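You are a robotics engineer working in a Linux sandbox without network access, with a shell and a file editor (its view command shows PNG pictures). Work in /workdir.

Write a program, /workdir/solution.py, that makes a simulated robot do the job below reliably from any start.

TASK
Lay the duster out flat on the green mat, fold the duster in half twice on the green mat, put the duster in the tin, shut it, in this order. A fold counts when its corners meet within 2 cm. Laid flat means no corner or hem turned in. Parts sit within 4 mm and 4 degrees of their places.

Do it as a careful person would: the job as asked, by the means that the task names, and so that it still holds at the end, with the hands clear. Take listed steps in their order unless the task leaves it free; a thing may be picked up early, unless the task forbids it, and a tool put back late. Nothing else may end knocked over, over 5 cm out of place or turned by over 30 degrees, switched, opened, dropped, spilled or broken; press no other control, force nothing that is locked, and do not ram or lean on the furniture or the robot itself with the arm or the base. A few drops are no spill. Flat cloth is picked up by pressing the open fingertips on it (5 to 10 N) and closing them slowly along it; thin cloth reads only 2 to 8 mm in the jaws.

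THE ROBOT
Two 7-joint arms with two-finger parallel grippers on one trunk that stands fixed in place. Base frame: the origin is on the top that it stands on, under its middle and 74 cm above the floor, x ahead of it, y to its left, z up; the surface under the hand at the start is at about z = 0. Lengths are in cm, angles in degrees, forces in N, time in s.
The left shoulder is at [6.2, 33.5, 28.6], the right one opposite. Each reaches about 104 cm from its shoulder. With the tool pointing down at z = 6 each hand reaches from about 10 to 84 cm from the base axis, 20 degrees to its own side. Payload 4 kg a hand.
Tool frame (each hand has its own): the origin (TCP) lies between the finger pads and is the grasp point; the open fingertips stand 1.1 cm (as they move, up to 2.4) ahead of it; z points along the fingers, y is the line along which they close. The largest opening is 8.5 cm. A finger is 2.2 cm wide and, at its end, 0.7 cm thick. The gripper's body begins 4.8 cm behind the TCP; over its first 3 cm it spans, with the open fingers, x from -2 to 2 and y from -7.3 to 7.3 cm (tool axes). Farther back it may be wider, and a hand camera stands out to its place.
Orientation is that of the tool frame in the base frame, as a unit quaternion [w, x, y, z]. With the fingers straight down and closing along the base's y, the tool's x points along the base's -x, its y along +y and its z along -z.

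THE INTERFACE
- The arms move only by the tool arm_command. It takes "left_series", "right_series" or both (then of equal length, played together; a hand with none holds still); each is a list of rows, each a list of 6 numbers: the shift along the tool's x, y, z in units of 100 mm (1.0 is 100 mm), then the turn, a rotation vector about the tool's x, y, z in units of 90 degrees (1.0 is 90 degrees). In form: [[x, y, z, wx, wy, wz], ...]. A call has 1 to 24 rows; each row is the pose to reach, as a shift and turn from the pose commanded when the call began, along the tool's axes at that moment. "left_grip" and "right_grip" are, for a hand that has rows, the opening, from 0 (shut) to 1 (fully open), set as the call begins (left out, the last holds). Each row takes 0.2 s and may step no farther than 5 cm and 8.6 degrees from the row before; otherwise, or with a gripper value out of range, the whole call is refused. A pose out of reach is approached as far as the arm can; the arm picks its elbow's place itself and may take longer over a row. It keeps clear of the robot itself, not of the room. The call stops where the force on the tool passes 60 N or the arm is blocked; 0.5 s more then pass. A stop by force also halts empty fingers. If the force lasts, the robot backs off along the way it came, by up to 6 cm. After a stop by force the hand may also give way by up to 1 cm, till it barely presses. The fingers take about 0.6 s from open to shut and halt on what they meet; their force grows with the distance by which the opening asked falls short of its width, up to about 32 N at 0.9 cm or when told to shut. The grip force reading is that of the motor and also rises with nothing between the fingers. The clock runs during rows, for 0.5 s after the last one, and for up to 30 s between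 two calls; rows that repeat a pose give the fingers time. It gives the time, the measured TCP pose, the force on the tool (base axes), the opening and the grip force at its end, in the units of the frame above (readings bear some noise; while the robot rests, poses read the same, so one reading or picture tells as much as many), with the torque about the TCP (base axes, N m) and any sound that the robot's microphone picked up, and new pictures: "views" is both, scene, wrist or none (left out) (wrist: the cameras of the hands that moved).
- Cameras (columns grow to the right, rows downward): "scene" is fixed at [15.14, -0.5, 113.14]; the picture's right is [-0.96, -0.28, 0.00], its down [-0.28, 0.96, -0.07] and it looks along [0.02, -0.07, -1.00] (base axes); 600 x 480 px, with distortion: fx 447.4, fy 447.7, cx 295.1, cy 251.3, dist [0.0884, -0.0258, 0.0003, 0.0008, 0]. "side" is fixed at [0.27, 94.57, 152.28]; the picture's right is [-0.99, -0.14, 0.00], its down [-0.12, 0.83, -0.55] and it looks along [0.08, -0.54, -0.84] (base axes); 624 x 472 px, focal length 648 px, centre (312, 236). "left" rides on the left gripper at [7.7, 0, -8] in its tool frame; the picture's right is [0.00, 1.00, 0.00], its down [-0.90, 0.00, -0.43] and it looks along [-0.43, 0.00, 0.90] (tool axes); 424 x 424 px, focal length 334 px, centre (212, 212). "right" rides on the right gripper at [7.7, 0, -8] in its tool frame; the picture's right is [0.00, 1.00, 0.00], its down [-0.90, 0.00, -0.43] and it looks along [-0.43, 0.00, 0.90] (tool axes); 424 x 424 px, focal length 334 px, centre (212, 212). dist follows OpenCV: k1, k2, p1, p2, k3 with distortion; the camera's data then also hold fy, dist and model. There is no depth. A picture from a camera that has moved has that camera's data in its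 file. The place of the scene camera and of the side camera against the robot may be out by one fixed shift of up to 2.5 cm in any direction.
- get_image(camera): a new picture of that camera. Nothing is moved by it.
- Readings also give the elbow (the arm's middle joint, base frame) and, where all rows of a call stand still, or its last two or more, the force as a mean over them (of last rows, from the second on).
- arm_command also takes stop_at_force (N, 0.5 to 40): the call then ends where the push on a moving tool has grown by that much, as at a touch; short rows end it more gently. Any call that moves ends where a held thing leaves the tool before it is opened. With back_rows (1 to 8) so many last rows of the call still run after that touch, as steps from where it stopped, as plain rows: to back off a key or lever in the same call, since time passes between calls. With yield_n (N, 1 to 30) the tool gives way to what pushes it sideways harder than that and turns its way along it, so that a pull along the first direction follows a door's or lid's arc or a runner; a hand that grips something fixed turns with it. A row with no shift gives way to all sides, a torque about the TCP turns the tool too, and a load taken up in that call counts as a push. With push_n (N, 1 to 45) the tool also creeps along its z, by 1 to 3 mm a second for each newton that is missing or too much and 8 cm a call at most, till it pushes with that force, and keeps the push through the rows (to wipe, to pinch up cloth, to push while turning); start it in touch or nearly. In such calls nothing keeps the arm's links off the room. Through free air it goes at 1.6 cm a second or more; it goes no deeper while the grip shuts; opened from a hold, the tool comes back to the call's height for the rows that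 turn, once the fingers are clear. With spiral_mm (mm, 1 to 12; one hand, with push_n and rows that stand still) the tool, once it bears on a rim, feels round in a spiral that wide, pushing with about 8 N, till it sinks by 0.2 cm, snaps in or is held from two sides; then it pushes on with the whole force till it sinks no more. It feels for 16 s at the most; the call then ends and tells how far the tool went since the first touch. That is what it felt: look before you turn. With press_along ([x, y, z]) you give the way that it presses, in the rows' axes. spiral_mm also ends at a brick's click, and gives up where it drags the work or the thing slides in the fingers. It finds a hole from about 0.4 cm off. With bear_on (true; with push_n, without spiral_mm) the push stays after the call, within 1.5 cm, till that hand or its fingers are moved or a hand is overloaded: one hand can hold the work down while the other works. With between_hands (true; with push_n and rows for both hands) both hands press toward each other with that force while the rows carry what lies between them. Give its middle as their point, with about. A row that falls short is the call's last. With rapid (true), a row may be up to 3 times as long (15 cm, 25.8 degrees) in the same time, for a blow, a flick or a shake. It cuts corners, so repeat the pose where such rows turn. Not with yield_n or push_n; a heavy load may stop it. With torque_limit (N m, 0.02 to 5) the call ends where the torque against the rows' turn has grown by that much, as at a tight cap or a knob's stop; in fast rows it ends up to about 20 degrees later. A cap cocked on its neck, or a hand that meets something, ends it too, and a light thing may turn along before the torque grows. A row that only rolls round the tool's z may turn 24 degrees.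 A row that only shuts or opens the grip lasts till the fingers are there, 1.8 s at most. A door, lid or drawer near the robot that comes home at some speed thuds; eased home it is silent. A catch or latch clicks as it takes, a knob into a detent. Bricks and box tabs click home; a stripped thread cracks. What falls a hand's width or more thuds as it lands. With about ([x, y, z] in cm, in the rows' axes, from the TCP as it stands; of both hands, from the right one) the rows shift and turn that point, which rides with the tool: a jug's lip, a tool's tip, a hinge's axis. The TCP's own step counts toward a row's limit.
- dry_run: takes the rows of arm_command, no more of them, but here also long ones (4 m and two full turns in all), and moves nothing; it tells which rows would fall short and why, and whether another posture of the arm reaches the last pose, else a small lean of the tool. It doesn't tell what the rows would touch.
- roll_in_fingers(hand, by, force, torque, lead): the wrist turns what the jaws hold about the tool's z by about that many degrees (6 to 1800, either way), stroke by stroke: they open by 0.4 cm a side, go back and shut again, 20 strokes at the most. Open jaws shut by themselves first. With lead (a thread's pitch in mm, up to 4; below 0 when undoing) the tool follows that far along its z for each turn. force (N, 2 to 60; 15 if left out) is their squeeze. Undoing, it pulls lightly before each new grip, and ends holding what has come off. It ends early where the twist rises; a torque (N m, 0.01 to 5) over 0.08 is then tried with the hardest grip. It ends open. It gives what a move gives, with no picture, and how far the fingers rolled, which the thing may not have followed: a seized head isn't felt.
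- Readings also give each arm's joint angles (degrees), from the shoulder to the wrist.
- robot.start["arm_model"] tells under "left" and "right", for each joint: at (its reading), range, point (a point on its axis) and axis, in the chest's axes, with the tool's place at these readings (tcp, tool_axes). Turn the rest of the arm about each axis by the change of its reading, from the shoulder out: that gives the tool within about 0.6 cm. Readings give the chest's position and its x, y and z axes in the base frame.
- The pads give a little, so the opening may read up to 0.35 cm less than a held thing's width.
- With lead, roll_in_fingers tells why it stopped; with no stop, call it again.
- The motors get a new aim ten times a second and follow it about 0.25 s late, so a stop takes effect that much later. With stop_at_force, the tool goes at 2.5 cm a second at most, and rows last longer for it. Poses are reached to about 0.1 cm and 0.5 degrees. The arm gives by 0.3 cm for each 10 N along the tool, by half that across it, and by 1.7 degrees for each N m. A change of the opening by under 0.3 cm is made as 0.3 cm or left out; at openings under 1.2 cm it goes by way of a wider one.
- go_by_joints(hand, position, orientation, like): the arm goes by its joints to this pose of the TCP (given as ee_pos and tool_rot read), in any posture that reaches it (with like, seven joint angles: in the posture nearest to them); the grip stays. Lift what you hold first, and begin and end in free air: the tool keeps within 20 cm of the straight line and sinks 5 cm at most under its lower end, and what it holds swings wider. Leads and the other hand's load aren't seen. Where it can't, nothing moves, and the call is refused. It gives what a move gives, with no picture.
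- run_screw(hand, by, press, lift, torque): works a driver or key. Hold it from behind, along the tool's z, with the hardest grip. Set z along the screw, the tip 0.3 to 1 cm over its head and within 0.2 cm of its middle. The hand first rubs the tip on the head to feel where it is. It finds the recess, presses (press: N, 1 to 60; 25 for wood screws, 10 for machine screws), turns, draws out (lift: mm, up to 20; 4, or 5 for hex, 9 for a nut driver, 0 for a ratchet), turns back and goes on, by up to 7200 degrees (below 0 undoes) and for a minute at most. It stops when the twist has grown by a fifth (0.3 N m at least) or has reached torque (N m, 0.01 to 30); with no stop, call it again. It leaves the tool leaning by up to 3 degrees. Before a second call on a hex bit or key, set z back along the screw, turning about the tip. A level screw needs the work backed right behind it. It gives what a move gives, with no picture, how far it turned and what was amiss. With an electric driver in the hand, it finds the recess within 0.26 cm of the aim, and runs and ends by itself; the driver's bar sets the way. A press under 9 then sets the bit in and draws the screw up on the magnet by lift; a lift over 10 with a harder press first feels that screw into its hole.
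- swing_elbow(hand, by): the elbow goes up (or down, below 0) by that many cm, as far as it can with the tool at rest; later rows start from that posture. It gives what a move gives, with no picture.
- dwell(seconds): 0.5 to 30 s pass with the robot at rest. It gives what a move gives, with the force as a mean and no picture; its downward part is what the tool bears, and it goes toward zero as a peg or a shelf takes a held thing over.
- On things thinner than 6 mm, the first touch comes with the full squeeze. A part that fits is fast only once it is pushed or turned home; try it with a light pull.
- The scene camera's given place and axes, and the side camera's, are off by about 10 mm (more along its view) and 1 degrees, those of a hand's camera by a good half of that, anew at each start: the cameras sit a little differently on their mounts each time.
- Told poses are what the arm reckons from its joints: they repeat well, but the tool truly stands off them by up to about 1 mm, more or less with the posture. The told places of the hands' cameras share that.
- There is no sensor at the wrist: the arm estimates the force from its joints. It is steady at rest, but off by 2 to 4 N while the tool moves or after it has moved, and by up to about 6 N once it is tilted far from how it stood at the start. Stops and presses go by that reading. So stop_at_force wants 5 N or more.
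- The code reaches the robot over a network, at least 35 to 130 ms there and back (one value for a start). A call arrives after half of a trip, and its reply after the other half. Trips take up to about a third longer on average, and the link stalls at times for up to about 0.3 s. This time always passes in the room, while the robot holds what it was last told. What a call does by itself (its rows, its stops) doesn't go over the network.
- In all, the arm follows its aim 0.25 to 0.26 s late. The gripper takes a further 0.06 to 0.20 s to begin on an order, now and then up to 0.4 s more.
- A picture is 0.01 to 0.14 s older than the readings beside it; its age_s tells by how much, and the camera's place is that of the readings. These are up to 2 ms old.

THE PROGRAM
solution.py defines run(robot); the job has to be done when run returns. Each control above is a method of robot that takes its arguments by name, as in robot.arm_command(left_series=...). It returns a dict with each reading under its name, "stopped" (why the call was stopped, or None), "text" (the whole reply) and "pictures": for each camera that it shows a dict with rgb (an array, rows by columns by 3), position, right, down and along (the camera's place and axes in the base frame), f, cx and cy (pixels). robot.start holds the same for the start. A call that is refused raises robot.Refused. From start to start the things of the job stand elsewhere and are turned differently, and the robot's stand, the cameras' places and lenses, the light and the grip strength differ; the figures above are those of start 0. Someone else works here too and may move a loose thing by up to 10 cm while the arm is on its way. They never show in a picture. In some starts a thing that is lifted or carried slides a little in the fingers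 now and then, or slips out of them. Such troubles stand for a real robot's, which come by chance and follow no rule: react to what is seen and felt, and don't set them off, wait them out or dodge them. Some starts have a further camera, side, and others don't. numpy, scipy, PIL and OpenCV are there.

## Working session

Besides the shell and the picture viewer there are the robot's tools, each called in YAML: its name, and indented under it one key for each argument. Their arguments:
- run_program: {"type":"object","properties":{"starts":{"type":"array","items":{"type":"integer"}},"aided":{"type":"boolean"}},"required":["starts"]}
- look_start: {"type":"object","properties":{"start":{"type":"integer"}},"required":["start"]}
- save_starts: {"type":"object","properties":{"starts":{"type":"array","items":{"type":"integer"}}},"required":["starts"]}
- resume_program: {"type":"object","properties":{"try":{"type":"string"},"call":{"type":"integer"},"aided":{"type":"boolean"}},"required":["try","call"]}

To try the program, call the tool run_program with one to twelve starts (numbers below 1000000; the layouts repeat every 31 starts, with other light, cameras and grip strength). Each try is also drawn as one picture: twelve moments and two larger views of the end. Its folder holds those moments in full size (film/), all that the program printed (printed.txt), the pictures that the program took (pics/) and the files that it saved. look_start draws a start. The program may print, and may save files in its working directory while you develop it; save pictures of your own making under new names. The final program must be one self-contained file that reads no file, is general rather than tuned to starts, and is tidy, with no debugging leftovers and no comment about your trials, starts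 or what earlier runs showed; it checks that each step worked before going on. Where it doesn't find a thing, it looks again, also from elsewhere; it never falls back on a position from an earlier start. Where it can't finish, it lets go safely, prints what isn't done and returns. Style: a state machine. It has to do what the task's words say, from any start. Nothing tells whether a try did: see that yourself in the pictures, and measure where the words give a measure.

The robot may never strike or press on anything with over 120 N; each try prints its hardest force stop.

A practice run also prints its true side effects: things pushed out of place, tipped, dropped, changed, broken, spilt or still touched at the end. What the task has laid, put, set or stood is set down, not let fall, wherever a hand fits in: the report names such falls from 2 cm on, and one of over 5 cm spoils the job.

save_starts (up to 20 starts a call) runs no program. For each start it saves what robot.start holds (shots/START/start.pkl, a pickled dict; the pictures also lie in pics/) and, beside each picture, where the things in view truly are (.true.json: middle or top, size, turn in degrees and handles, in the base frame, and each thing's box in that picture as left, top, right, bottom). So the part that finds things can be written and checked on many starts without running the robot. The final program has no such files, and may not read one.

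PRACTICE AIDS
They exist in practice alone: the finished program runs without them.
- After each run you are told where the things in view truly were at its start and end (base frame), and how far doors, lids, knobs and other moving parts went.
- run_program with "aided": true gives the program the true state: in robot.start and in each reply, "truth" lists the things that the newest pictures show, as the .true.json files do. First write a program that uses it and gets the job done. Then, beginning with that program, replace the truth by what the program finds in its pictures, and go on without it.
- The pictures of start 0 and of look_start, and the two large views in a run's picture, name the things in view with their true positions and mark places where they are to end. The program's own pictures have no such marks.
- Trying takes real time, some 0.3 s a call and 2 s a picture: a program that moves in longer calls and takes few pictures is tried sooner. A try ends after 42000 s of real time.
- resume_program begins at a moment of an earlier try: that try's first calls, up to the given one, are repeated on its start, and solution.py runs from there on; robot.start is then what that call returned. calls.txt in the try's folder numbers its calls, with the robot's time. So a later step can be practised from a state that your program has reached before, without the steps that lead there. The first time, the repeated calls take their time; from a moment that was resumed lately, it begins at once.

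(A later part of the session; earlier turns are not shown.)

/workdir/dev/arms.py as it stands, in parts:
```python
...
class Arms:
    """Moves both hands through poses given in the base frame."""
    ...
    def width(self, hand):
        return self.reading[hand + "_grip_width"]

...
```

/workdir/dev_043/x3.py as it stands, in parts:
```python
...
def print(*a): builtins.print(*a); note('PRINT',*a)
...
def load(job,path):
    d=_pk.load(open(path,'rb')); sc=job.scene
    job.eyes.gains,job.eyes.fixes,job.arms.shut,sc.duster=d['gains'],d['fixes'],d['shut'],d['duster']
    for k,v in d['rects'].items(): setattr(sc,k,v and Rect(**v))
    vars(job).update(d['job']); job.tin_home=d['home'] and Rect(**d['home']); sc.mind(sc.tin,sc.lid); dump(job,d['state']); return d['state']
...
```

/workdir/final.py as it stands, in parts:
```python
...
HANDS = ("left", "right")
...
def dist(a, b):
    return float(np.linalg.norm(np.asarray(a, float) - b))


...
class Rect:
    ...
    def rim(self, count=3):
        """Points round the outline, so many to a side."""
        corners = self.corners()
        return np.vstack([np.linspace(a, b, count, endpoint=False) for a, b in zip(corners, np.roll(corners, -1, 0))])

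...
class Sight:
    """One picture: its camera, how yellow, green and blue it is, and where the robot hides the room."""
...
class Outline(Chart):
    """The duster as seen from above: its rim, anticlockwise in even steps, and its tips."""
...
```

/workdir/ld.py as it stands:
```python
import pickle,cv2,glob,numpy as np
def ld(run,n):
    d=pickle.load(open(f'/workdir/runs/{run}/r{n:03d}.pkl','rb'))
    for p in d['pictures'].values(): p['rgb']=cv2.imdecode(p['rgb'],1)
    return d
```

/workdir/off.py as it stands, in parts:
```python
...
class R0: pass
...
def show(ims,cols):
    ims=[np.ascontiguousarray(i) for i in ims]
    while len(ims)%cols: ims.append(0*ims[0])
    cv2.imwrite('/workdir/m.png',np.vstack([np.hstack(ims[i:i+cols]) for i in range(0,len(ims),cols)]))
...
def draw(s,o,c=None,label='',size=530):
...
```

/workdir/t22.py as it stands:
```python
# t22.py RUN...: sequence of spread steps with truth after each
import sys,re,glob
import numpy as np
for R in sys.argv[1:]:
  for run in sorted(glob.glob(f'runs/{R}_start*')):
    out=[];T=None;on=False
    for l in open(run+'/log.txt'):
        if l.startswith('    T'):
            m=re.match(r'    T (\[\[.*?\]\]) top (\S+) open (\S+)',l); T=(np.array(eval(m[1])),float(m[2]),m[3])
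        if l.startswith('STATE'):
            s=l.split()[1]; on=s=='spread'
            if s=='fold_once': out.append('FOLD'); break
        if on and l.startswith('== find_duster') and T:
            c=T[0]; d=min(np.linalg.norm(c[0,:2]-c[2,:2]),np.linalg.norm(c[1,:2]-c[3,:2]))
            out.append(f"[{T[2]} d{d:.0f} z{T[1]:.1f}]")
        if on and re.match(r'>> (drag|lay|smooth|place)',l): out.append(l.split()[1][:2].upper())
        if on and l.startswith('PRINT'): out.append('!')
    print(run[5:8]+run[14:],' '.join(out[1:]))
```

View /workdir/m.png

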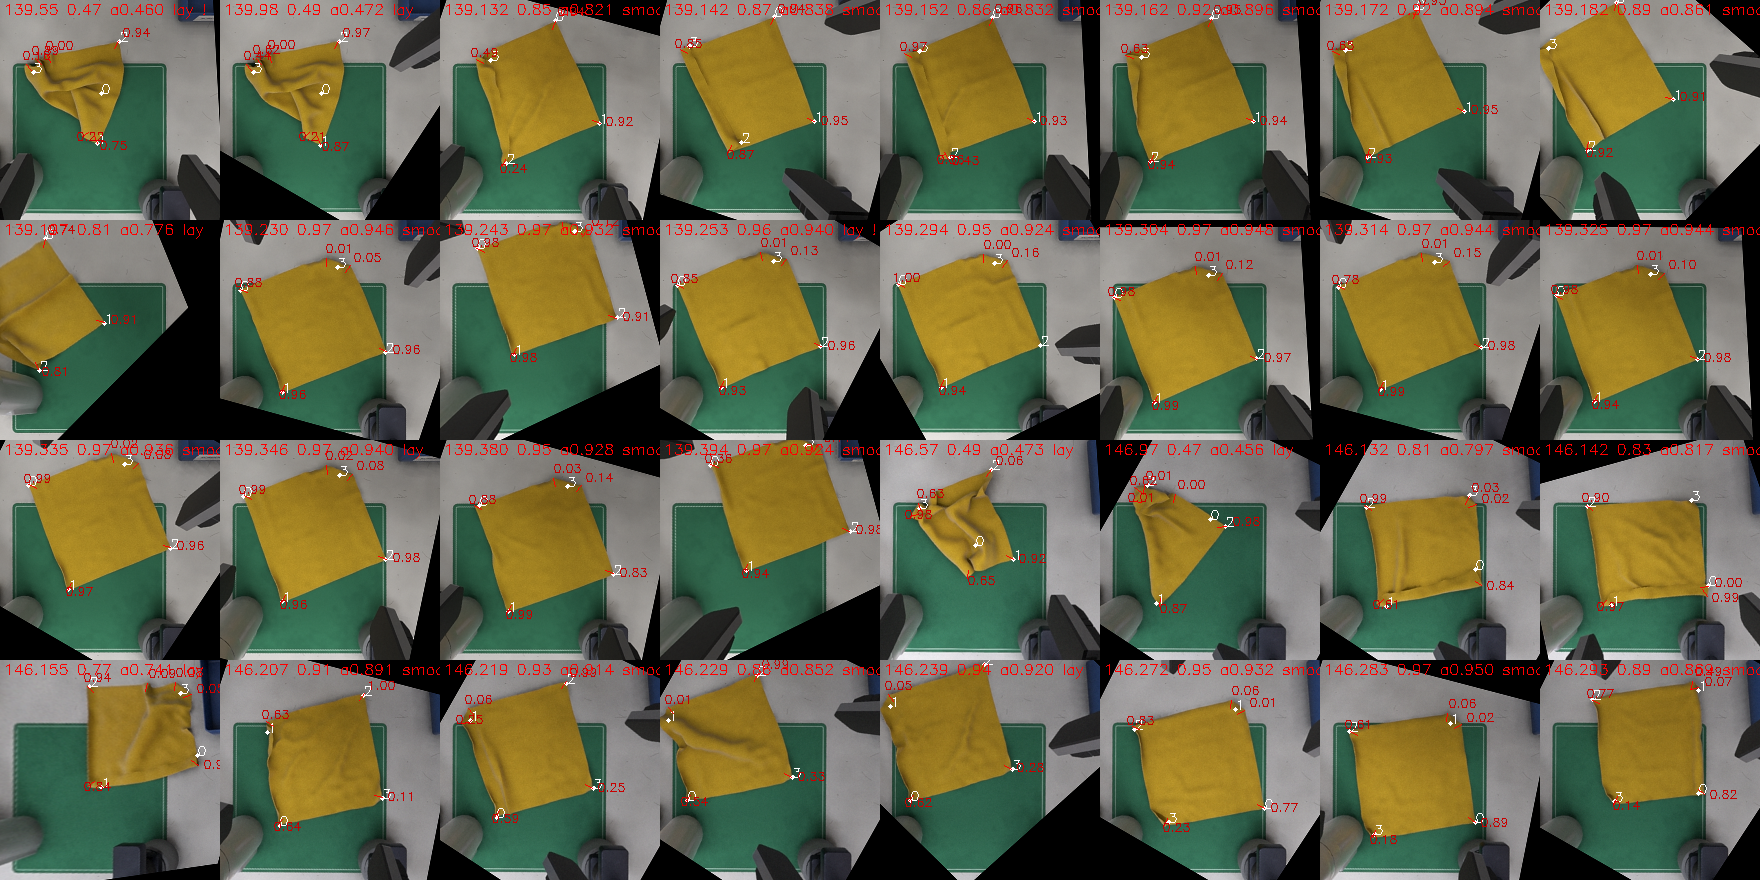

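```bash
cd /workdir && cat off.py; cat > t25.py <<'E'
# lays: chord and arc between the tips; pictures of the first lays
from off import *
import pickle,os
ims=[]
for R in sys.argv[1:]:
  for run in sorted(glob.glob(f'runs/{R}_start*')):
    st=pickle.load(open(sorted(glob.glob(f'{run}/state*.pk'))[-1],'rb')); n=0; k=0; pics=[]
    for l in open(run+'/log.txt'):
        m=re.match(r'(\d+) \w+ t=',l)
        if m:
            n=int(m[1])
            if "'wrist'" in l: pics.append(n)
        if l.startswith('>> lay'):
            k+=1
            tips={h:(np.array([float(x),float(y)]),q) for h,x,y,a,q in re.findall(r'(left|right):Tip\(\[(\S+), (\S+)\] (\S+) q(\S+)\)',l)}
            d=ld(run[5:],pics[-1]); r=R0(); r.start=d; a=Arms(r); c=[k for k in d['pictures'] if k in HANDS][0]; p=d['pictures'][c]
            s=Sight(p,st['gains'][c],st['fixes'][c],((),()),a.width(c)); t={t['name']:t for t in d.get('truth',[])}.get('duster')
            o=Outline([s],t['centre'][:2],27); C=np.array(t['own_corners'])
            i,j=(np.linalg.norm(o.rim-tips[h][0],axis=1).argmin() for h in('right','left')); arc=min((i-j)%len(o.rim),(j-i)%len(o.rim))*.1
            e=[np.linalg.norm(C[:,:2]-tips[h][0],axis=1) for h in HANDS]; ok=max(e[0].min(),e[1].min())<1.1 and (e[0].argmin()-e[1].argmin())%2
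            print((run[5:8]+run[14:]).ljust(6),k,t['lies_open'],'chord %.1f arc %.1f'%(dist(tips['left'][0],tips['right'][0]),arc),tips['left'][1],tips['right'][1],'' if ok else 'FALSE')
            if k==1 and (not ok or t['lies_open']<.5):
                s.rgb=p['rgb']; o.rim=o.rim[:0]; ims.append(draw(s,o,C,f"{run[5:8]+run[14:]}.{pics[-1]} {t['lies_open']}",420))
show(ims,4)
E
python3 t25.py 039 040 042 043 | sort -k2,2 -k5,5n | awk '{printf "%s%s", $0, (NR%2?"\t|\t":"\n")}'
```

```text
import glob,re,sys,time
from ld import *
exec(''.join(open(f'/workdir/dev/{n}.py').read() for n in ('core','sight','cloth','arms','eyes')))
class R0: pass
def nums(run): return sorted(int(f[-7:-4]) for f in glob.glob(f'/workdir/runs/{run}/r*.pkl'))
def replay(run,fixes=None,only=None):
    r=R0(); r.start=ld(run,0); a=Arms(r); e=Eyes(r,a); out={}
    if fixes: e.fixes.update(fixes)
    if r.start['time']>1:
        import pickle; e.gains=pickle.load(open(f'/workdir/cal{run.split("start")[1]}.pkl','rb'))[0]
    for n in nums(run)[1:]:
        if only and n not in only: continue
        d=ld(run,n)
        if 'left_ee_pos' in d: a.reading=d
        for c,p in d['pictures'].items():
            s=Sight(p,e.gains[c],e.fixes[c],e.hiding(c),a.width(c) if c in HANDS else None); s.rgb=p['rgb']; s.cam=c; s.truth={t['name']:t for t in d.get('truth',[])}; s.n=n
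            out[n,c]=s
    return out,{t['name']:t for t in r.start.get('truth',[])}
def calib(run):
    S,T=replay(run); L=list(S.values())
    ch=Chart([L[2],L[5]],'green',(15,15),40,0.4).keep_largest(1.5); m0=bounding(ch.rim,0.2)
    mat,fx=calibrate([(s.cam,s) for s in L[1:8]],m0)
    for s in L[1:]: s.correct(fx[s.cam])
    return L,T
def topdown(s,ch,z=0.3):
    at=s.pixels(np.dstack([ch.xy,np.full(ch.xy.shape[:2],z)])).astype(np.float32)
    return cv2.remap(s.rgb[:,:,::-1],at,None,cv2.INTER_CUBIC)
def px(ch,p): return tuple(int(v) for v in np.round((np.asarray(p)[:2]-ch.origin)/ch.cell))
def show(ims,cols):
    ims=[np.ascontiguousarray(i) for i in ims]
    while len(ims)%cols: ims.append(0*ims[0])
    cv2.imwrite('/workdir/m.png',np.vstack([np.hstack(ims[i:i+cols]) for i in range(0,len(ims),cols)]))
def upright(im): return np.ascontiguousarray(im.transpose(1,0,2)[::-1,::-1])
def draw(s,o,c=None,label='',size=530):
    im=upright(topdown(s,o)); k=size/len(im); im=cv2.resize(im,(size,size),interpolation=cv2.INTER_CUBIC)
    P=lambda p:tuple(int(v) for v in (size-(np.asarray(p)[:2]-o.origin)/o.cell*k-k/2)[::-1])
    for p,op in zip(o.rim[::3],o.open[::3]): cv2.circle(im,P(p),0,(255,0,0) if op else (0,0,255),-1)
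    if c is not None:
        for i,p in enumerate(c): cv2.circle(im,P(p),2,(255,255,255),-1);cv2.putText(im,str(i),P(p),0,.45,(255,255,255),1)
    for t in o.tips:
        cv2.line(im,P(t.place),P(t.place+2*unit(t.inward)),(0,0,255),1); cv2.putText(im,f'{t.quality:.2f}',P(t.place-1.5*unit(t.inward)),0,.4,(0,0,200),1)
    cv2.putText(im,label,(3,14),0,.5,(0,0,255),1)
    return im
0390   1 0.57 chord 27.1 arc 27.4 0.99 0.94 	|	0399   1 0.7 chord 27.5 arc 27.2 0.96 0.93 
0396   1 0.6 chord 27.6 arc 27.4 0.97 0.96 	|	0397   1 0.67 chord 27.6 arc 27.4 0.97 0.95 
0393   1 0.77 chord 27.7 arc 27.4 0.99 0.95 	|	0398   1 0.69 chord 27.7 arc 27.6 0.95 0.94 
03910  1 0.61 chord 27.5 arc 27.5 0.97 0.90 	|	03912  1 0.71 chord 27.6 arc 27.4 1.00 0.96 
03914  1 0.73 chord 27.6 arc 27.3 0.99 0.96 	|	03918  1 0.75 chord 27.7 arc 27.5 0.97 0.97 
03926  1 0.65 chord 27.7 arc 27.5 0.98 0.97 	|	03913  1 0.73 chord 27.9 arc 27.7 0.96 0.88 
03913  2 0.68 chord 22.2 arc 26.8 0.94 0.99 FALSE	|	03913  3 0.74 chord 27.9 arc 27.7 0.90 0.98 
043139 1 0.41 chord 15.3 arc 17.8 0.29 0.95 	|	040140 1 0.56 chord 22.6 arc 24.1 0.90 1.00 FALSE
040125 1 0.61 chord 23.2 arc 23.2 0.88 0.94 FALSE	|	042125 1 0.57 chord 23.2 arc 23.2 0.90 0.93 FALSE
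043125 1 0.61 chord 23.3 arc 23.1 0.96 0.95 FALSE	|	042139 1 0.41 chord 23.6 arc 25.7 0.98 0.93 FALSE
040139 1 0.47 chord 25.5 arc 26.2 0.99 0.79 	|	042135 1 0.52 chord 26.7 arc 26.6 0.96 0.93 
043126 1 0.48 chord 26.8 arc 26.9 0.98 0.93 	|	042126 1 0.51 chord 27.0 arc 27.0 0.98 0.90 
040126 1 0.52 chord 27.1 arc 27.3 0.92 0.98 	|	040128 1 0.72 chord 27.3 arc 27.1 0.93 0.94 
042128 1 0.72 chord 27.3 arc 27.1 0.98 0.93 	|	042144 1 0.61 chord 27.3 arc 27.4 0.98 0.91 
043128 1 0.76 chord 27.3 arc 27.1 0.52 0.95 	|	043135 1 0.54 chord 27.3 arc 27.3 0.95 0.83 
040135 1 0.53 chord 27.4 arc 27.2 0.98 0.96 	|	040141 1 0.61 chord 27.4 arc 27.3 0.99 0.92 
042146 1 0.69 chord 27.4 arc 27.2 0.90 0.96 	|	043140 1 0.74 chord 27.4 arc 27.1 0.99 0.97 
043145 1 0.76 chord 27.4 arc 27.2 0.96 0.93 	|	040129 1 0.72 chord 27.5 arc 27.4 0.99 0.97 
040145 1 0.75 chord 27.5 arc 27.3 0.94 0.94 	|	040146 1 0.69 chord 27.5 arc 27.3 0.92 0.96 
042143 1 0.68 chord 27.5 arc 27.3 0.94 0.92 	|	042145 1 0.75 chord 27.5 arc 27.3 0.97 0.95 
043146 1 0.49 chord 27.5 arc 32.7 0.93 0.94 FALSE	|	042129 1 0.76 chord 27.6 arc 27.4 0.99 0.97 
042140 1 0.7 chord 27.6 arc 27.3 0.98 0.95 	|	042141 1 0.64 chord 27.6 arc 27.6 0.98 0.92 
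043129 1 0.78 chord 27.6 arc 27.4 0.98 0.98 	|	043141 1 0.63 chord 27.6 arc 27.6 0.97 0.94 
043143 1 0.72 chord 27.6 arc 27.3 0.93 0.93 	|	040143 1 0.69 chord 27.7 arc 27.4 0.91 0.93 
040144 1 0.72 chord 27.9 arc 27.5 0.99 0.97 	|	043144 1 0.72 chord 28.0 arc 27.6 0.99 0.96 
040139 2 0.49 chord 20.7 arc 20.9 0.75 0.98 FALSE	|	043135 2 0.89 chord 24.3 arc 24.2 0.73 0.97 
043125 2 0.75 chord 25.3 arc 27.0 0.22 0.99 	|	043146 2 0.47 chord 25.5 arc 25.1 0.97 0.84 
040140 2 0.77 chord 26.2 arc 26.1 0.95 0.96 	|	042139 2 0.57 chord 26.3 arc 26.7 0.57 0.98 
042125 2 0.71 chord 26.6 arc 39.6 0.67 0.84 FALSE	|	043143 2 0.78 chord 26.6 arc 26.9 0.99 1.00 
040145 2 0.98 chord 27.7 arc 27.7 0.99 0.97 	|	040125 2 0.73 chord 28.3 arc 42.0 0.96 0.84 FALSE
043125 3 0.8 chord 23.2 arc 23.0 0.83 0.95 FALSE	|	040139 3 0.81 chord 24.9 arc 24.8 0.91 0.95 
043146 3 0.77 chord 27.1 arc 27.3 0.91 0.93 FALSE	|	040125 3 0.48 chord 27.2 arc 27.8 0.97 0.85 
043135 3 0.91 chord 27.5 arc 27.2 0.94 0.96 	|	042125 3 0.54 chord 27.6 arc 27.6 1.00 0.92 
040125 4 0.35 chord 14.6 arc 18.3 0.91 0.90 FALSE	|	043146 4 0.94 chord 26.8 arc 26.8 0.99 0.25 
043125 4 0.85 chord 27.3 arc 27.4 0.70 0.82 	|	040139 4 0.96 chord 27.8 arc 28.8 0.91 0.11 FALSE
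040139 5 0.97 chord 27.8 arc 27.6 0.99 0.96 	|	040139 6 0.92 chord 27.5 arc 29.8 0.12 0.98 FALSE
```

View /workdir/m.png

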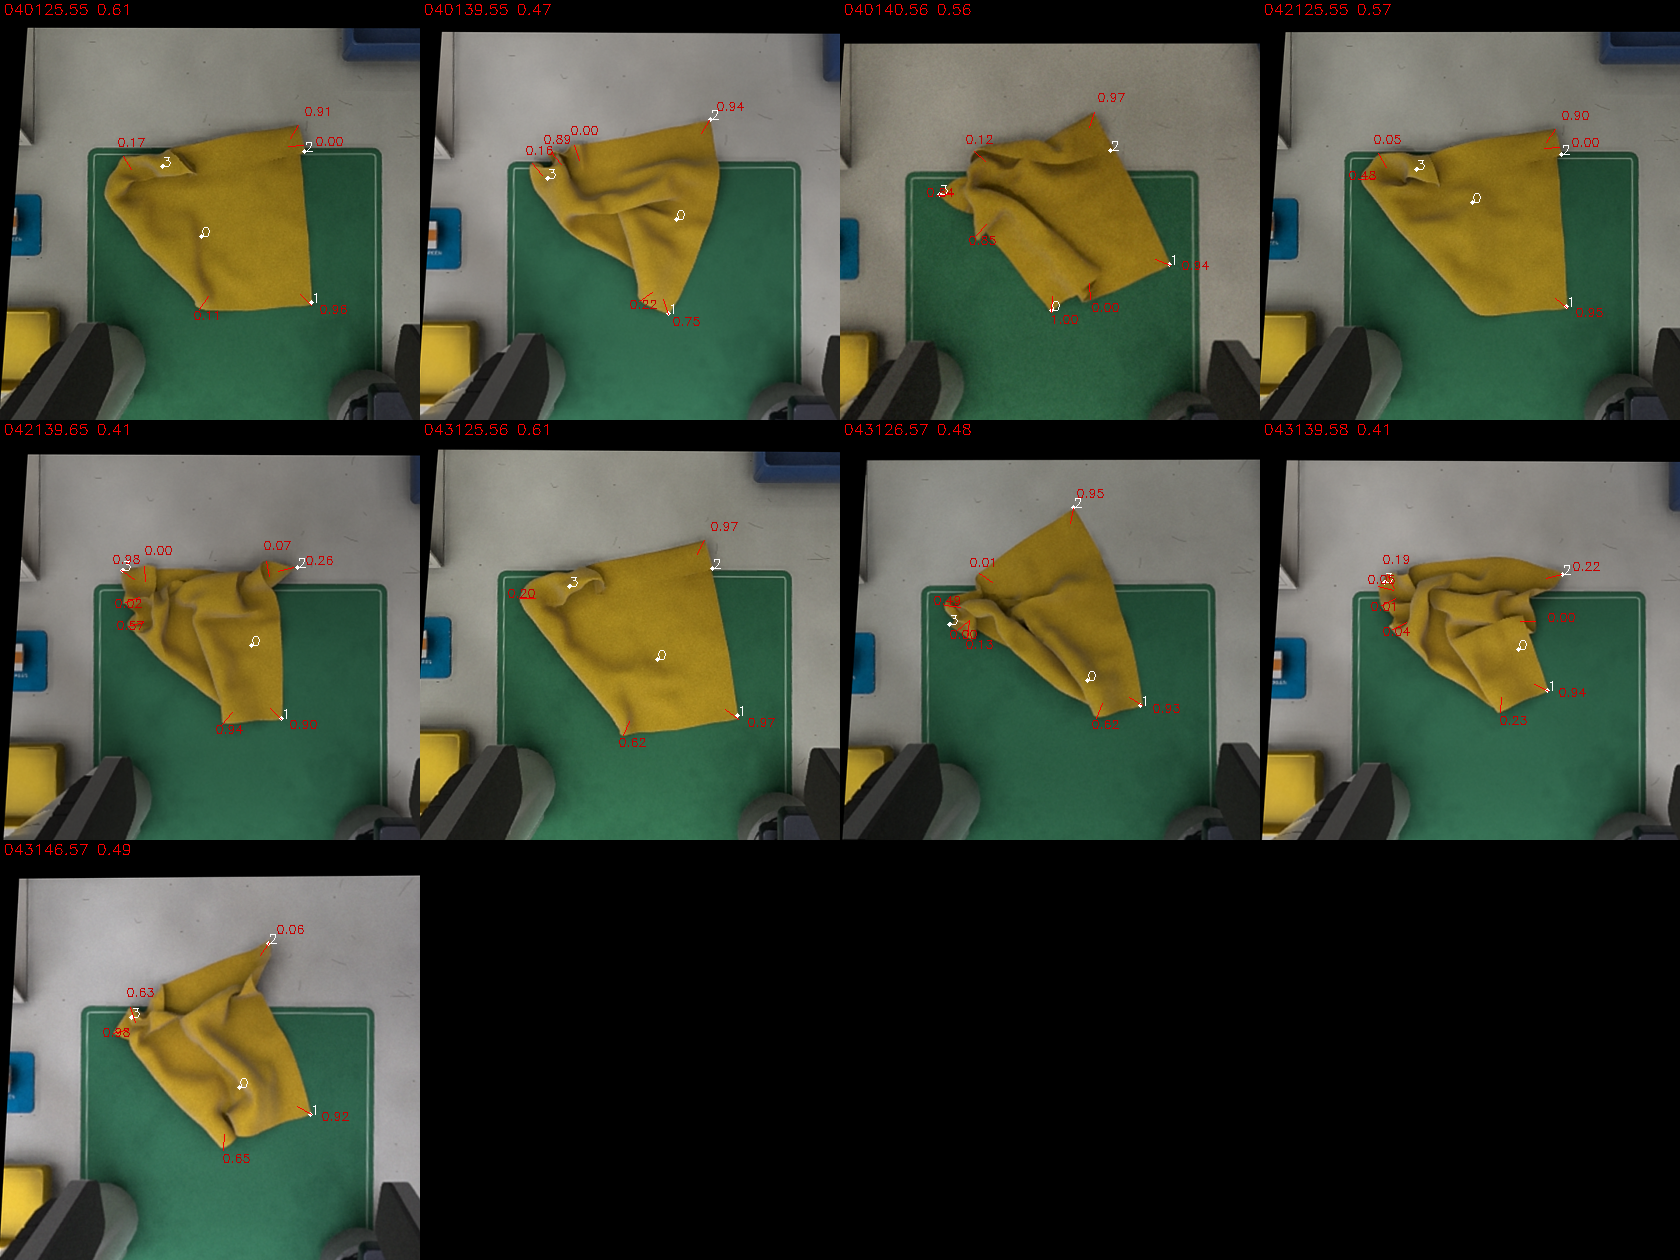

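```bash
cd /workdir && ls runs | sed 's/_.*//' | uniq -c | tr '\n' ' '; echo; grep -c ">> drag" runs/*/log.txt | awk -F: '$2>1' | tr '\n' ' '; echo; grep -l ">> trail.*True" runs/*/log.txt | tr '\n' ' '; python3 t22.py 036 037 038 | cut -c1-260
```

```text
      1 003       1 004       4 005       2 006       1 007       4 008       2 009       1 010       1 011       1 012       1 013       6 014       6 015       6 016       1 017       1 018       1 019       1 020       1 021       1 022       1 023       1 024       1 025       9 026       9 027      12 028      12 029      12 030      12 031      12 032       1 033      12 034      12 035      12 036      12 037      12 038      12 039      12 040      12 041      12 042      12 043      20 fake 
runs/028_start0/log.txt:3 runs/028_start1/log.txt:2 runs/028_start14/log.txt:3 runs/028_start15/log.txt:3 runs/028_start19/log.txt:3 runs/028_start2/log.txt:3 runs/028_start24/log.txt:3 runs/028_start3/log.txt:2 runs/028_start4/log.txt:4 runs/028_start6/log.txt:2 runs/028_start8/log.txt:3 runs/029_start10/log.txt:2 runs/029_start12/log.txt:3 runs/029_start20/log.txt:6 runs/029_start21/log.txt:3 runs/029_start22/log.txt:2 runs/029_start7/log.txt:2 runs/030_start19/log.txt:2 runs/030_start2/log.txt:2 runs/030_start3/log.txt:2 runs/030_start4/log.txt:2 runs/030_start6/log.txt:2 runs/031_start18/log.txt:12 runs/031_start7/log.txt:2 runs/032_start16/log.txt:2 runs/034_start4/log.txt:2 runs/035_start4/log.txt:2 runs/036_start4/log.txt:2 runs/040_start125/log.txt:2 
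runs/028_start0/log.txt runs/028_start1/log.txt runs/028_start14/log.txt runs/028_start15/log.txt runs/028_start19/log.txt runs/028_start2/log.txt runs/028_start24/log.txt runs/028_start3/log.txt runs/028_start4/log.txt runs/028_start6/log.txt runs/028_start8/log.txt runs/029_start10/log.txt runs/029_start12/log.txt runs/029_start20/log.txt runs/029_start21/log.txt runs/029_start22/log.txt runs/029_start7/log.txt runs/030_start19/log.txt runs/030_start2/log.txt runs/030_start3/log.txt runs/030_start6/log.txt runs/031_start7/log.txt runs/040_start125/log.txt 0360 DR [0.66 d22 z4.9] LA [0.97 d37 z1.8] PL [0.97 d37 z2.0] FOLD
0361 DR [0.58 d20 z4.1] LA [0.87 d27 z2.5] LA [0.89 d28 z2.8] SM [0.93 d35 z2.9] SM [0.97 d37 z2.0] PL [0.94 d36 z1.8] PL [0.98 d38 z1.8] FOLD
03614 DR [0.63 d25 z3.6] LA [0.98 d38 z1.7] PL [0.98 d38 z1.6] FOLD
03619 DR [0.67 d24 z4.1] LA [0.91 d37 z3.2] SM [0.92 d37 z2.5] SM [0.92 d37 z2.2] PL [0.93 d37 z2.2] FOLD
0362 DR [0.45 d16 z4.1] LA [0.96 d38 z1.6] PL [0.97 d37 z1.6] FOLD
03621 DR [0.74 d24 z2.9] LA [0.92 d37 z1.8] SM [0.94 d37 z2.6] SM [0.99 d38 z1.7] PL [0.99 d38 z1.4] PL [0.98 d38 z1.3] FOLD
0363 DR [0.75 d21 z2.9] LA [0.98 d38 z1.6] PL [0.98 d38 z1.6] PL [0.98 d38 z1.6] FOLD
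0364 DR ! [0.45 d17 z5.0] DR [0.77 d24 z3.6] LA [0.98 d38 z1.6] PL [0.98 d38 z1.6] FOLD
0365 DR [0.75 d27 z2.7] LA [0.99 d39 z1.6] PL [0.99 d38 z1.6] FOLD
0366 DR [0.58 d20 z5.0] LA [0.98 d36 z1.6] SM [0.95 d36 z1.8] PL [0.98 d38 z1.5] FOLD
0367 DR [0.65 d24 z4.4] LA [0.98 d38 z1.6] PL [0.97 d37 z2.3] FOLD
0369 DR [0.74 d22 z3.8] LA [0.98 d38 z1.6] PL [0.97 d37 z1.6] PL [0.96 d37 z1.6] FOLD
03710 DR [0.59 d20 z4.2] LA [0.98 d39 z1.5] PL [0.98 d38 z1.5] FOLD
03712 DR [0.74 d22 z3.9] LA [0.98 d39 z1.7] PL [0.98 d38 z1.7] FOLD
03713 DR [0.72 d22 z3.5] LA [0.99 d38 z1.4] PL [0.98 d38 z1.8] FOLD
03716 DR [0.64 d19 z4.0] LA [0.86 d31 z1.8] SM [0.83 d27 z2.2] SM [0.87 d31 z1.9] LA [0.98 d38 z1.5] PL [0.95 d37 z1.7] FOLD
03717 DR ! [0.69 d20 z2.9] LA [0.94 d28 z2.0] LA [0.97 d33 z1.6] SM [0.97 d31 z1.5] SM [0.9 d35 z3.0] LA ! !
03718 DR [0.74 d25 z3.3] LA [0.97 d38 z1.7] PL [0.97 d38 z1.7] FOLD
03720 DR [0.85 d28 z3.6] SM [0.82 d29 z2.7] SM [0.91 d29 z2.3] SM [0.61 d21 z4.0] LA [0.86 d35 z2.9] SM [0.93 d37 z2.3] PL [0.96 d38 z1.6] PL [0.97 d39 z1.6] FOLD
03722 DR [0.69 d23 z4.2] LA [0.98 d38 z1.6] PL [0.98 d38 z1.8] FOLD
03724 DR [0.66 d25 z3.9] LA [0.98 d38 z1.7] PL [0.99 d38 z1.6] FOLD
03725 DR [0.78 d23 z2.7] LA [0.98 d39 z1.7] PL [0.98 d38 z1.7] FOLD
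03726 DR [0.63 d20 z3.9] LA [0.98 d39 z1.6] PL [0.98 d38 z1.6] FOLD
0378 DR [0.58 d23 z5.0] LA [0.98 d38 z1.6] PL [0.99 d38 z1.4] FOLD
0380 DR [0.69 d25 z4.6] LA [0.97 d37 z1.7] PL [0.97 d38 z1.9] FOLD
03810 DR [0.58 d20 z3.9] LA [0.98 d39 z1.5] PL [0.98 d38 z1.5] FOLD
03812 DR [0.7 d20 z3.7] LA [0.99 d38 z1.6] PL [0.98 d38 z1.6] FOLD
03813 DR [0.73 d23 z3.2] LA [0.97 d33 z1.5] SM [0.84 d31 z3.8] LA [0.96 d34 z2.7] SM [0.96 d37 z1.8] PL [0.98 d38 z1.9] PL [0.98 d37 z1.8] FOLD
03814 DR [0.74 d23 z3.9] LA [0.98 d38 z1.6] PL [0.98 d38 z1.6] FOLD
03818 DR [0.76 d27 z3.4] LA [0.98 d38 z1.6] PL [0.98 d38 z1.7] FOLD
03826 DR [0.63 d19 z3.9] LA [0.97 d38 z1.7] PL [0.97 d38 z1.7] FOLD
0383 DR [0.72 d22 z3.0] LA [0.98 d38 z1.5] PL [0.98 d38 z1.6] FOLD
0386 DR [0.59 d20 z5.7] LA [0.99 d38 z1.5] PL [0.98 d38 z1.5] SM [0.9 d35 z3.7] SM [0.96 d36 z2.4] PL [0.99 d38 z1.5] FOLD
0387 DR [0.67 d21 z3.1] LA [0.98 d38 z1.6] PL [0.98 d39 z1.6] FOLD
0388 DR [0.61 d24 z4.7] LA [0.97 d38 z1.5] PL [0.98 d38 z1.5] PL [0.98 d38 z1.5] PL [0.98 d38 z1.7] FOLD
0389 DR [0.68 d24 z5.3] LA [0.98 d36 z1.7] PL [0.97 d36 z1.7] FOLD
```

```bash
cd /workdir && cat > t26.py <<'E'
from off import *
import pickle,os
ims=[]
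for R in sys.argv[1:]:
  for run in sorted(glob.glob(f'runs/{R}_start*')):
    fs=sorted(glob.glob(f'{run}/state*.pk'))
    if not fs: continue
    st=pickle.load(open(fs[-1],'rb')); n=0; pics=[]; pend=False; T=None
    for l in open(run+'/log.txt'):
        m=re.match(r'(\d+) \w+ t=',l)
        if m:
            n=int(m[1])
            if "'wrist'" in l: pics.append(n)
        if l.startswith('    T'): T=np.array(eval(re.match(r'    T (\[\[.*?\]\])',l)[1]))
        if l.startswith('>> take') and 'Tip' in l and 'Pair' not in l:
            x,y,q=re.search(r'Tip\(\[(\S+), (\S+)\] \S+ q(\S+)\)',l).groups(); e=np.linalg.norm(T[:,:2]-[float(x),float(y)],axis=1); held=f'c{e.argmin()}:{e.min():.1f}'
        if l.startswith('>> trail') and 'True' in l: pend=held
        if l.startswith('== find_duster') and pend:
            d=ld(run[5:],pics[-1]); r=R0(); r.start=d; a=Arms(r); c=[k for k in d['pictures'] if k in HANDS][0]; p=d['pictures'][c]
            s=Sight(p,st['gains'][c],st['fixes'][c],((),()),a.width(c)); t={t['name']:t for t in d.get('truth',[])}.get('duster')
            if t:
                o=Outline([s],t['centre'][:2],22); s.rgb=p['rgb']; o.rim=o.rim[:0]; ims.append(draw(s,o,np.array(t['own_corners']),f"{run[5:8]+run[14:]}.{pics[-1]} {t['lies_open']} {pend}",230))
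            pend=False
show(ims[:40],8); print(len(ims))
E
python3 t26.py 029 030 031 040 028
```

```text
32
```

View /workdir/m.png

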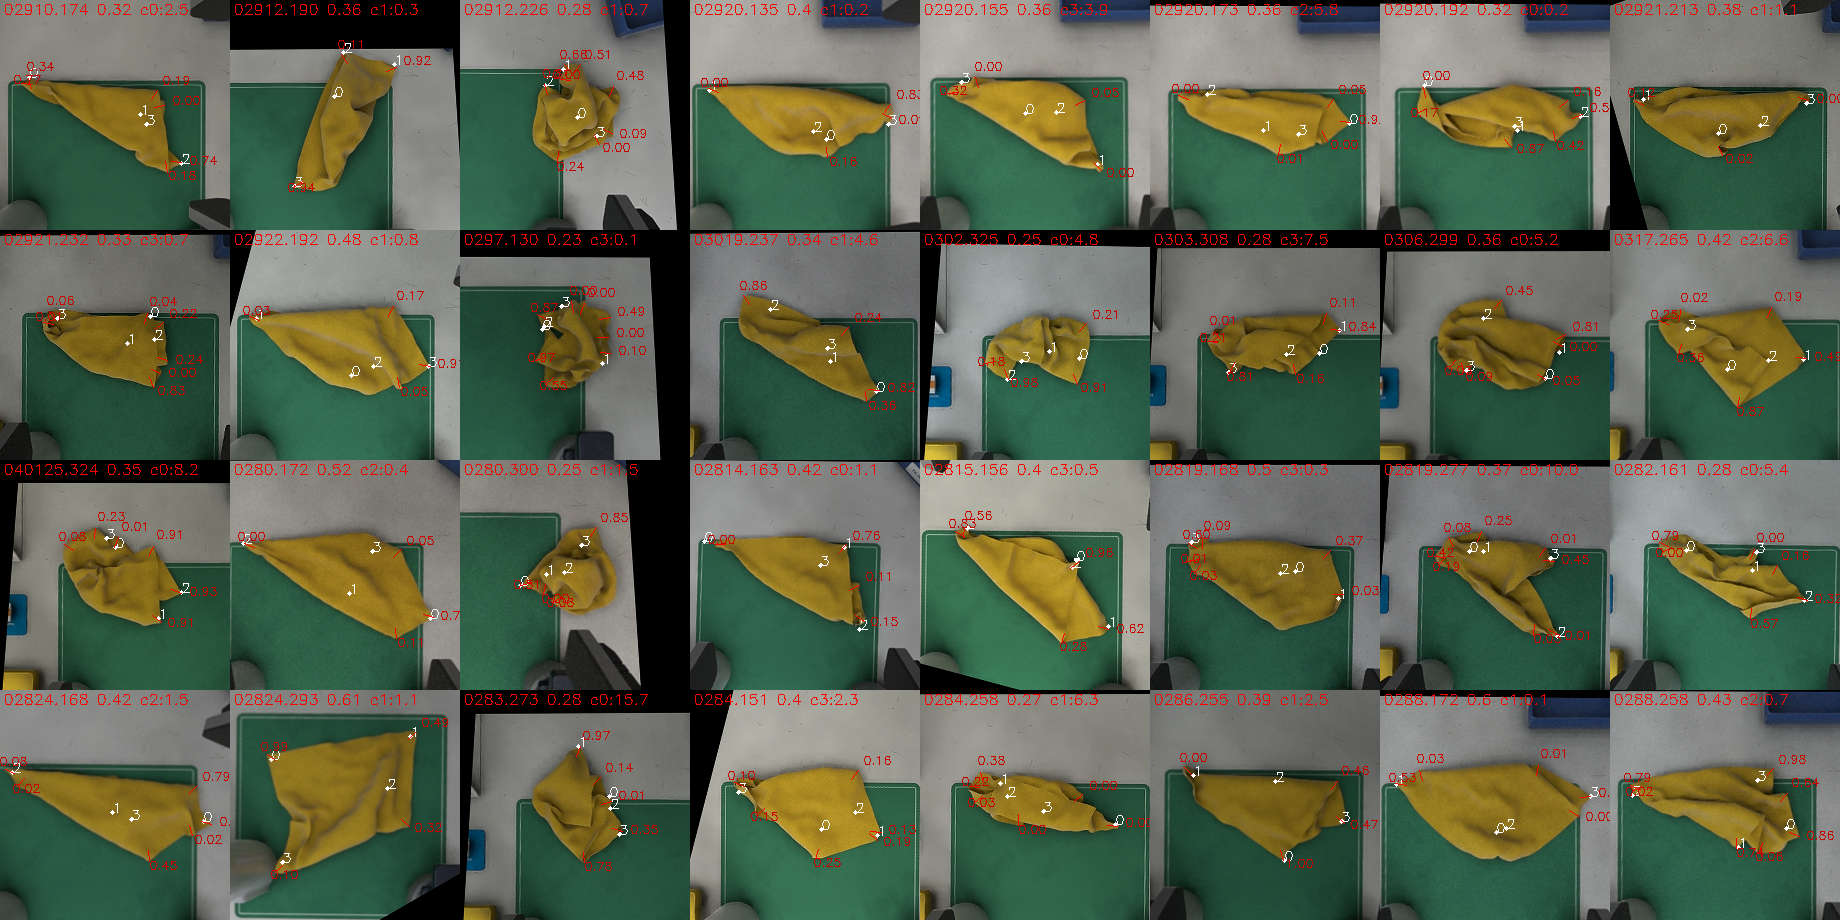

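```bash
cd /workdir && cat > t27.py <<'E'
import sys,re,glob
import numpy as np
rows=[]
for R in sys.argv[1:]:
  for run in sorted(glob.glob(f'runs/{R}_start*')):
    T=None;pend=None;n=0;cur=None
    for l in open(run+'/log.txt'):
        m=re.match(r'(\d+) \w+ t=',l)
        if m: n=int(m[1])
        if l.startswith('    T'):
            m=re.match(r'    T (\[\[.*?\]\]) top (\S+) open (\S+)',l); T=(np.array(eval(m[1])),float(m[2]),float(m[3]))
        if l.startswith('== flaws'):
            tp=re.findall(r'Tip\(\[(\S+), (\S+)\] \S+ q(\S+)\)',l); P=np.array(tp,float); sl,bu=map(float,l.split('-> [')[1].rstrip(']\n').split())
            c=T[0][:,:2]; sides=np.linalg.norm(P[:,:2]-np.roll(P[:,:2],1,0),axis=1)
            tuck=max(np.linalg.norm(c-p[:2],axis=1).min() for p in P)
            cur=dict(n=n,open=T[2],z=T[1],d=min(np.linalg.norm(c[:2]-c[2:],axis=1)),sl=sl,bu=bu,q=np.sort(P[:,2]),sides=np.sort(sides),tuck=tuck)
            if pend: rows.append((run[5:8]+run[14:],pend,cur,kind)); pend=None
        if l.startswith('>> smooth'): pend=cur; kind=None
        if pend and l.startswith('>> tug') and kind is None:
            m=re.search(r'Tip\(\[(\S+), (\S+)\] \S+ q(\S+)\) (\[.*?\])',l); kind=('side' if m[3]=='0.00' else 'q'+m[3])+' %.1f'%np.linalg.norm(eval(m[4]))
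for r,a,b,k in sorted(rows,key=lambda r:r[1]['q'][0]):
    print(r.ljust(6),a['n'],f"o{a['open']:.2f} d{a['d']:.0f} sl{a['sl']:.1f} b{a['bu']:.1f} q{a['q'][0]:.2f} {a['q'][1]:.2f} s{a['sides'][0]:.0f} {a['sides'][1]:.0f} tuck{a['tuck']:.1f}",k.ljust(9),f"-> {b['open']-a['open']:+.2f} d{b['d']-a['d']:+.0f}")
E
python3 t27.py 036 037 038 039 040 042 043
```

```text
0361   124 o0.89 d28 sl6.3 b2.4 q0.00 0.57 s22 25 tuck4.7 side 6.3  -> +0.04 d+6
0361   134 o0.93 d35 sl2.8 b1.2 q0.00 0.84 s24 26 tuck2.2 side 2.8  -> +0.04 d+3
03716  92 o0.86 d31 sl4.3 b0.7 q0.00 0.82 s22 26 tuck4.9 side 4.3  -> -0.03 d-4
03716  102 o0.83 d27 sl6.4 b1.1 q0.00 0.74 s21 25 tuck6.6 q0.98 6.3 -> +0.04 d+5
03717  152 o0.97 d33 sl3.5 b2.1 q0.00 0.94 s24 26 tuck2.6 side 3.4  -> +0.00 d-2
03717  166 o0.97 d31 sl4.7 b2.8 q0.00 0.88 s24 25 tuck3.6 q0.97 4.7 -> -0.07 d+4
03720  54 o0.85 d28 sl5.9 b1.6 q0.00 0.27 s22 23 tuck4.9 side 5.9  -> -0.03 d+1
03720  64 o0.82 d29 sl4.7 b2.3 q0.00 0.00 s21 24 tuck5.9 q0.62 4.4 -> +0.09 d+0
03720  76 o0.91 d29 sl5.4 b1.9 q0.00 0.80 s22 26 tuck5.4 side 5.3  -> -0.30 d-8
03720  127 o0.86 d35 sl4.1 b0.9 q0.00 0.87 s22 26 tuck0.5 side 4.0  -> +0.07 d+2
03813  112 o0.97 d33 sl3.4 b2.2 q0.00 0.90 s25 26 tuck2.6 side 3.4  -> -0.13 d-2
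0386   111 o0.90 d35 sl2.7 b1.0 q0.00 0.84 s23 25 tuck1.0 q0.93 2.6 -> +0.06 d+0
040125 166 o0.90 d35 sl4.5 b1.8 q0.00 0.02 s24 25 tuck2.0 side 4.3  -> +0.03 d+2
040139 132 o0.85 d31 sl5.3 b1.2 q0.00 0.33 s22 26 tuck3.5 side 5.4  -> +0.02 d+1
040139 142 o0.87 d32 sl4.5 b0.5 q0.00 0.93 s22 24 tuck3.9 side 4.4  -> -0.01 d+1
040139 152 o0.86 d33 sl3.6 b0.6 q0.00 0.89 s23 25 tuck3.6 side 3.6  -> +0.06 d-1
040139 162 o0.92 d32 sl4.1 b1.2 q0.00 0.94 s23 26 tuck3.7 side 4.0  -> +0.00 d+1
040139 172 o0.92 d33 sl3.7 b0.9 q0.00 0.93 s23 26 tuck3.1 side 3.6  -> -0.03 d+0
040139 182 o0.89 d33 sl3.6 b0.8 q0.00 0.93 s23 25 tuck3.1 side 3.3  -> -0.08 d-3
040139 230 o0.97 d33 sl4.0 b2.0 q0.00 0.90 s25 25 tuck1.4 side 4.0  -> +0.00 d+0
040139 243 o0.97 d34 sl4.0 b2.3 q0.00 0.93 s25 25 tuck1.4 q0.93 4.0 -> -0.01 d-0
040139 294 o0.95 d33 sl4.4 b2.4 q0.00 0.00 s24 25 tuck1.5 q0.95 4.3 -> +0.02 d+1
040139 304 o0.97 d34 sl3.5 b2.2 q0.00 0.98 s25 25 tuck1.3 side 3.6  -> +0.00 d-0
040139 314 o0.97 d34 sl3.6 b2.3 q0.00 0.85 s25 25 tuck1.5 q1.00 3.6 -> +0.00 d+0
040139 325 o0.97 d34 sl3.4 b2.1 q0.00 0.98 s25 25 tuck1.4 side 3.4  -> +0.00 d-0
040139 335 o0.97 d34 sl3.6 b2.2 q0.00 0.95 s25 25 tuck1.7 q0.96 3.6 -> +0.00 d+0
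040139 380 o0.95 d34 sl3.6 b2.2 q0.00 0.85 s24 25 tuck1.3 side 3.5  -> +0.02 d-0
040139 394 o0.97 d34 sl3.9 b2.2 q0.00 0.65 s24 24 tuck1.1 q0.98 3.8 -> -0.05 d+0
040143 91 o0.89 d34 sl5.7 b2.7 q0.00 0.66 s22 24 tuck4.7 side 5.6  -> +0.05 d+4
040145 111 o0.94 d36 sl2.6 b1.3 q0.00 0.99 s24 27 tuck1.3 side 0.8  -> +0.01 d+0
040145 135 o0.91 d34 sl2.9 b0.9 q0.00 0.99 s24 26 tuck2.7 side 3.3  -> -0.07 d-3
040145 149 o0.84 d31 sl4.8 b0.5 q0.00 0.00 s23 26 tuck3.1 q1.00 4.8 -> +0.08 d+4
040145 178 o0.97 d35 sl2.7 b1.5 q0.00 0.00 s26 26 tuck1.2 side 2.7  -> +0.00 d-2
040145 192 o0.97 d34 sl3.0 b2.4 q0.00 0.00 s25 26 tuck2.6 q1.00 3.0 -> +0.01 d+3
042125 172 o0.82 d35 sl3.9 b2.0 q0.00 0.09 s24 24 tuck2.7 side 3.4  -> +0.09 d+2
042125 182 o0.91 d37 sl2.1 b1.1 q0.00 0.34 s24 26 tuck0.8 side 2.1  -> +0.03 d-0
042139 180 o0.87 d34 sl2.8 b1.1 q0.00 0.00 s23 25 tuck5.3 side 2.5  -> +0.05 d+1
043125 95 o0.83 d32 sl4.1 b2.0 q0.00 0.00 s22 24 tuck4.0 side 4.3  -> -0.08 d-3
043125 176 o0.83 d31 sl4.5 b1.8 q0.00 0.00 s22 24 tuck4.2 side 4.4  -> -0.03 d-4
043125 186 o0.80 d27 sl6.8 b2.5 q0.00 0.00 s21 22 tuck6.0 q0.87 6.8 -> +0.03 d+6
043125 196 o0.83 d33 sl5.0 b1.7 q0.00 0.00 s22 24 tuck3.4 side 4.8  -> +0.03 d-2
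043125 206 o0.86 d31 sl4.5 b0.7 q0.00 0.00 s22 27 tuck5.0 side 4.4  -> -0.02 d-3
043125 216 o0.84 d28 sl6.2 b1.6 q0.00 0.74 s20 24 tuck6.2 q0.74 6.2 -> +0.01 d+5
043125 292 o0.90 d35 sl4.2 b0.9 q0.00 0.38 s26 26 tuck0.6 side 4.1  -> +0.06 d+3
043128 113 o0.91 d36 sl3.0 b0.5 q0.00 0.75 s24 27 tuck0.7 q0.82 2.9 -> +0.02 d-3
043135 117 o0.92 d29 sl6.1 b2.7 q0.00 0.86 s23 24 tuck4.4 side 6.0  -> -0.03 d+1
043135 165 o0.89 d32 sl3.6 b0.8 q0.00 0.87 s23 25 tuck3.8 side 3.0  -> +0.04 d+5
043135 185 o0.89 d36 sl3.5 b2.0 q0.00 0.93 s22 25 tuck2.3 q0.98 3.5 -> +0.02 d-0
043143 165 o0.95 d37 sl0.4 b0.3 q0.00 0.91 s27 28 tuck2.2 side 1.5  -> -0.05 d-0
043143 186 o0.91 d37 sl1.5 b0.5 q0.00 0.61 s26 27 tuck0.9 q0.99 1.5 -> +0.03 d+1
043146 132 o0.81 d31 sl4.6 b1.5 q0.00 0.03 s22 25 tuck4.3 side 4.6  -> +0.02 d+2
043146 142 o0.83 d32 sl5.2 b1.0 q0.00 0.00 s23 25 tuck2.9 side 5.2  -> -0.06 d-2
043146 207 o0.91 d33 sl5.4 b1.3 q0.00 0.14 s25 25 tuck2.3 side 5.4  -> +0.02 d+2
043146 229 o0.86 d34 sl3.4 b1.4 q0.00 0.34 s21 26 tuck2.7 q0.99 3.3 -> +0.08 d+0
042139 134 o0.97 d35 sl3.3 b1.9 q0.01 0.90 s25 26 tuck0.9 q0.01 3.3 -> -0.01 d+2
043125 259 o0.96 d36 sl3.1 b2.4 q0.02 0.41 s24 27 tuck1.3 q0.02 3.0 -> -0.06 d-2
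043139 93 o0.97 d35 sl2.9 b1.5 q0.03 0.27 s24 27 tuck1.2 q0.03 2.9 -> +0.00 d+2
0366   89 o0.98 d36 sl1.7 b2.1 q0.06 0.83 s25 27 tuck1.9 q0.06 1.7 -> -0.03 d-0
043146 283 o0.97 d33 sl3.5 b2.5 q0.06 0.20 s25 26 tuck2.5 q0.06 3.5 -> -0.08 d+1
043146 272 o0.95 d32 sl4.3 b2.4 q0.07 0.23 s25 25 tuck2.5 q0.23 4.2 -> +0.02 d+1
03926  127 o0.99 d38 sl0.9 b1.4 q0.12 0.91 s26 27 tuck1.1 q1.00 0.4 -> +0.00 d-0
03926  101 o0.96 d37 sl1.2 b1.5 q0.13 0.95 s25 26 tuck1.3 q0.95 1.2 -> +0.01 d-0
03926  116 o0.97 d37 sl2.0 b1.4 q0.13 0.98 s25 26 tuck1.4 q0.99 1.9 -> +0.02 d+1
042139 165 o0.91 d35 sl3.3 b1.4 q0.20 0.89 s25 26 tuck1.3 q0.20 3.2 -> -0.04 d-2
043146 219 o0.93 d35 sl3.2 b2.7 q0.24 0.28 s24 25 tuck2.4 q0.24 3.0 -> -0.07 d-1
043125 269 o0.90 d34 sl3.6 b2.1 q0.37 0.47 s22 27 tuck3.0 q0.37 3.5 -> +0.05 d+3
0386   101 o0.98 d38 sl0.6 b1.1 q0.41 0.82 s26 27 tuck0.7 q0.41 0.6 -> -0.08 d-2
040145 101 o0.93 d34 sl2.7 b1.1 q0.44 0.94 s24 27 tuck2.9 q0.94 2.7 -> +0.01 d+2
03619  100 o0.92 d37 sl1.7 b1.3 q0.45 0.95 s24 27 tuck0.5 side 1.2  -> +0.00 d-0
040145 90 o0.94 d34 sl2.6 b1.2 q0.45 0.93 s24 27 tuck2.9 q0.45 2.5 -> -0.01 d-0
043143 176 o0.90 d37 sl1.6 b0.3 q0.48 0.75 s25 27 tuck0.5 side 1.9  -> +0.01 d+0
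043135 175 o0.93 d37 sl1.7 b0.6 q0.49 0.93 s26 27 tuck0.4 side 1.6  -> -0.04 d-1
0396   99 o0.99 d38 sl0.4 b1.1 q0.52 0.82 s27 27 tuck0.6 q1.00 0.4 -> +0.00 d+0
03619  89 o0.91 d37 sl2.2 b1.3 q0.58 0.92 s23 27 tuck0.3 q0.92 2.1 -> +0.01 d+1
03913  200 o0.95 d37 sl2.0 b0.3 q0.65 0.87 s26 27 tuck0.5 q0.87 1.9 -> +0.03 d+1
03813  163 o0.96 d34 sl3.5 b1.6 q0.67 0.83 s25 26 tuck1.5 q0.67 3.5 -> +0.00 d+3
043135 237 o0.93 d37 sl2.4 b0.4 q0.84 0.98 s26 27 tuck0.5 q0.84 2.4 -> +0.05 d+2
03621  89 o0.92 d37 sl2.6 b0.7 q0.87 0.93 s26 26 tuck0.3 side 2.4  -> +0.02 d+0
03621  100 o0.94 d37 sl2.4 b0.7 q0.89 0.89 s24 27 tuck0.4 q0.89 2.3 -> +0.05 d+2
043143 90 o0.89 d37 sl2.1 b0.7 q0.94 0.98 s25 26 tuck0.4 side 5.0  -> -0.11 d-4
```

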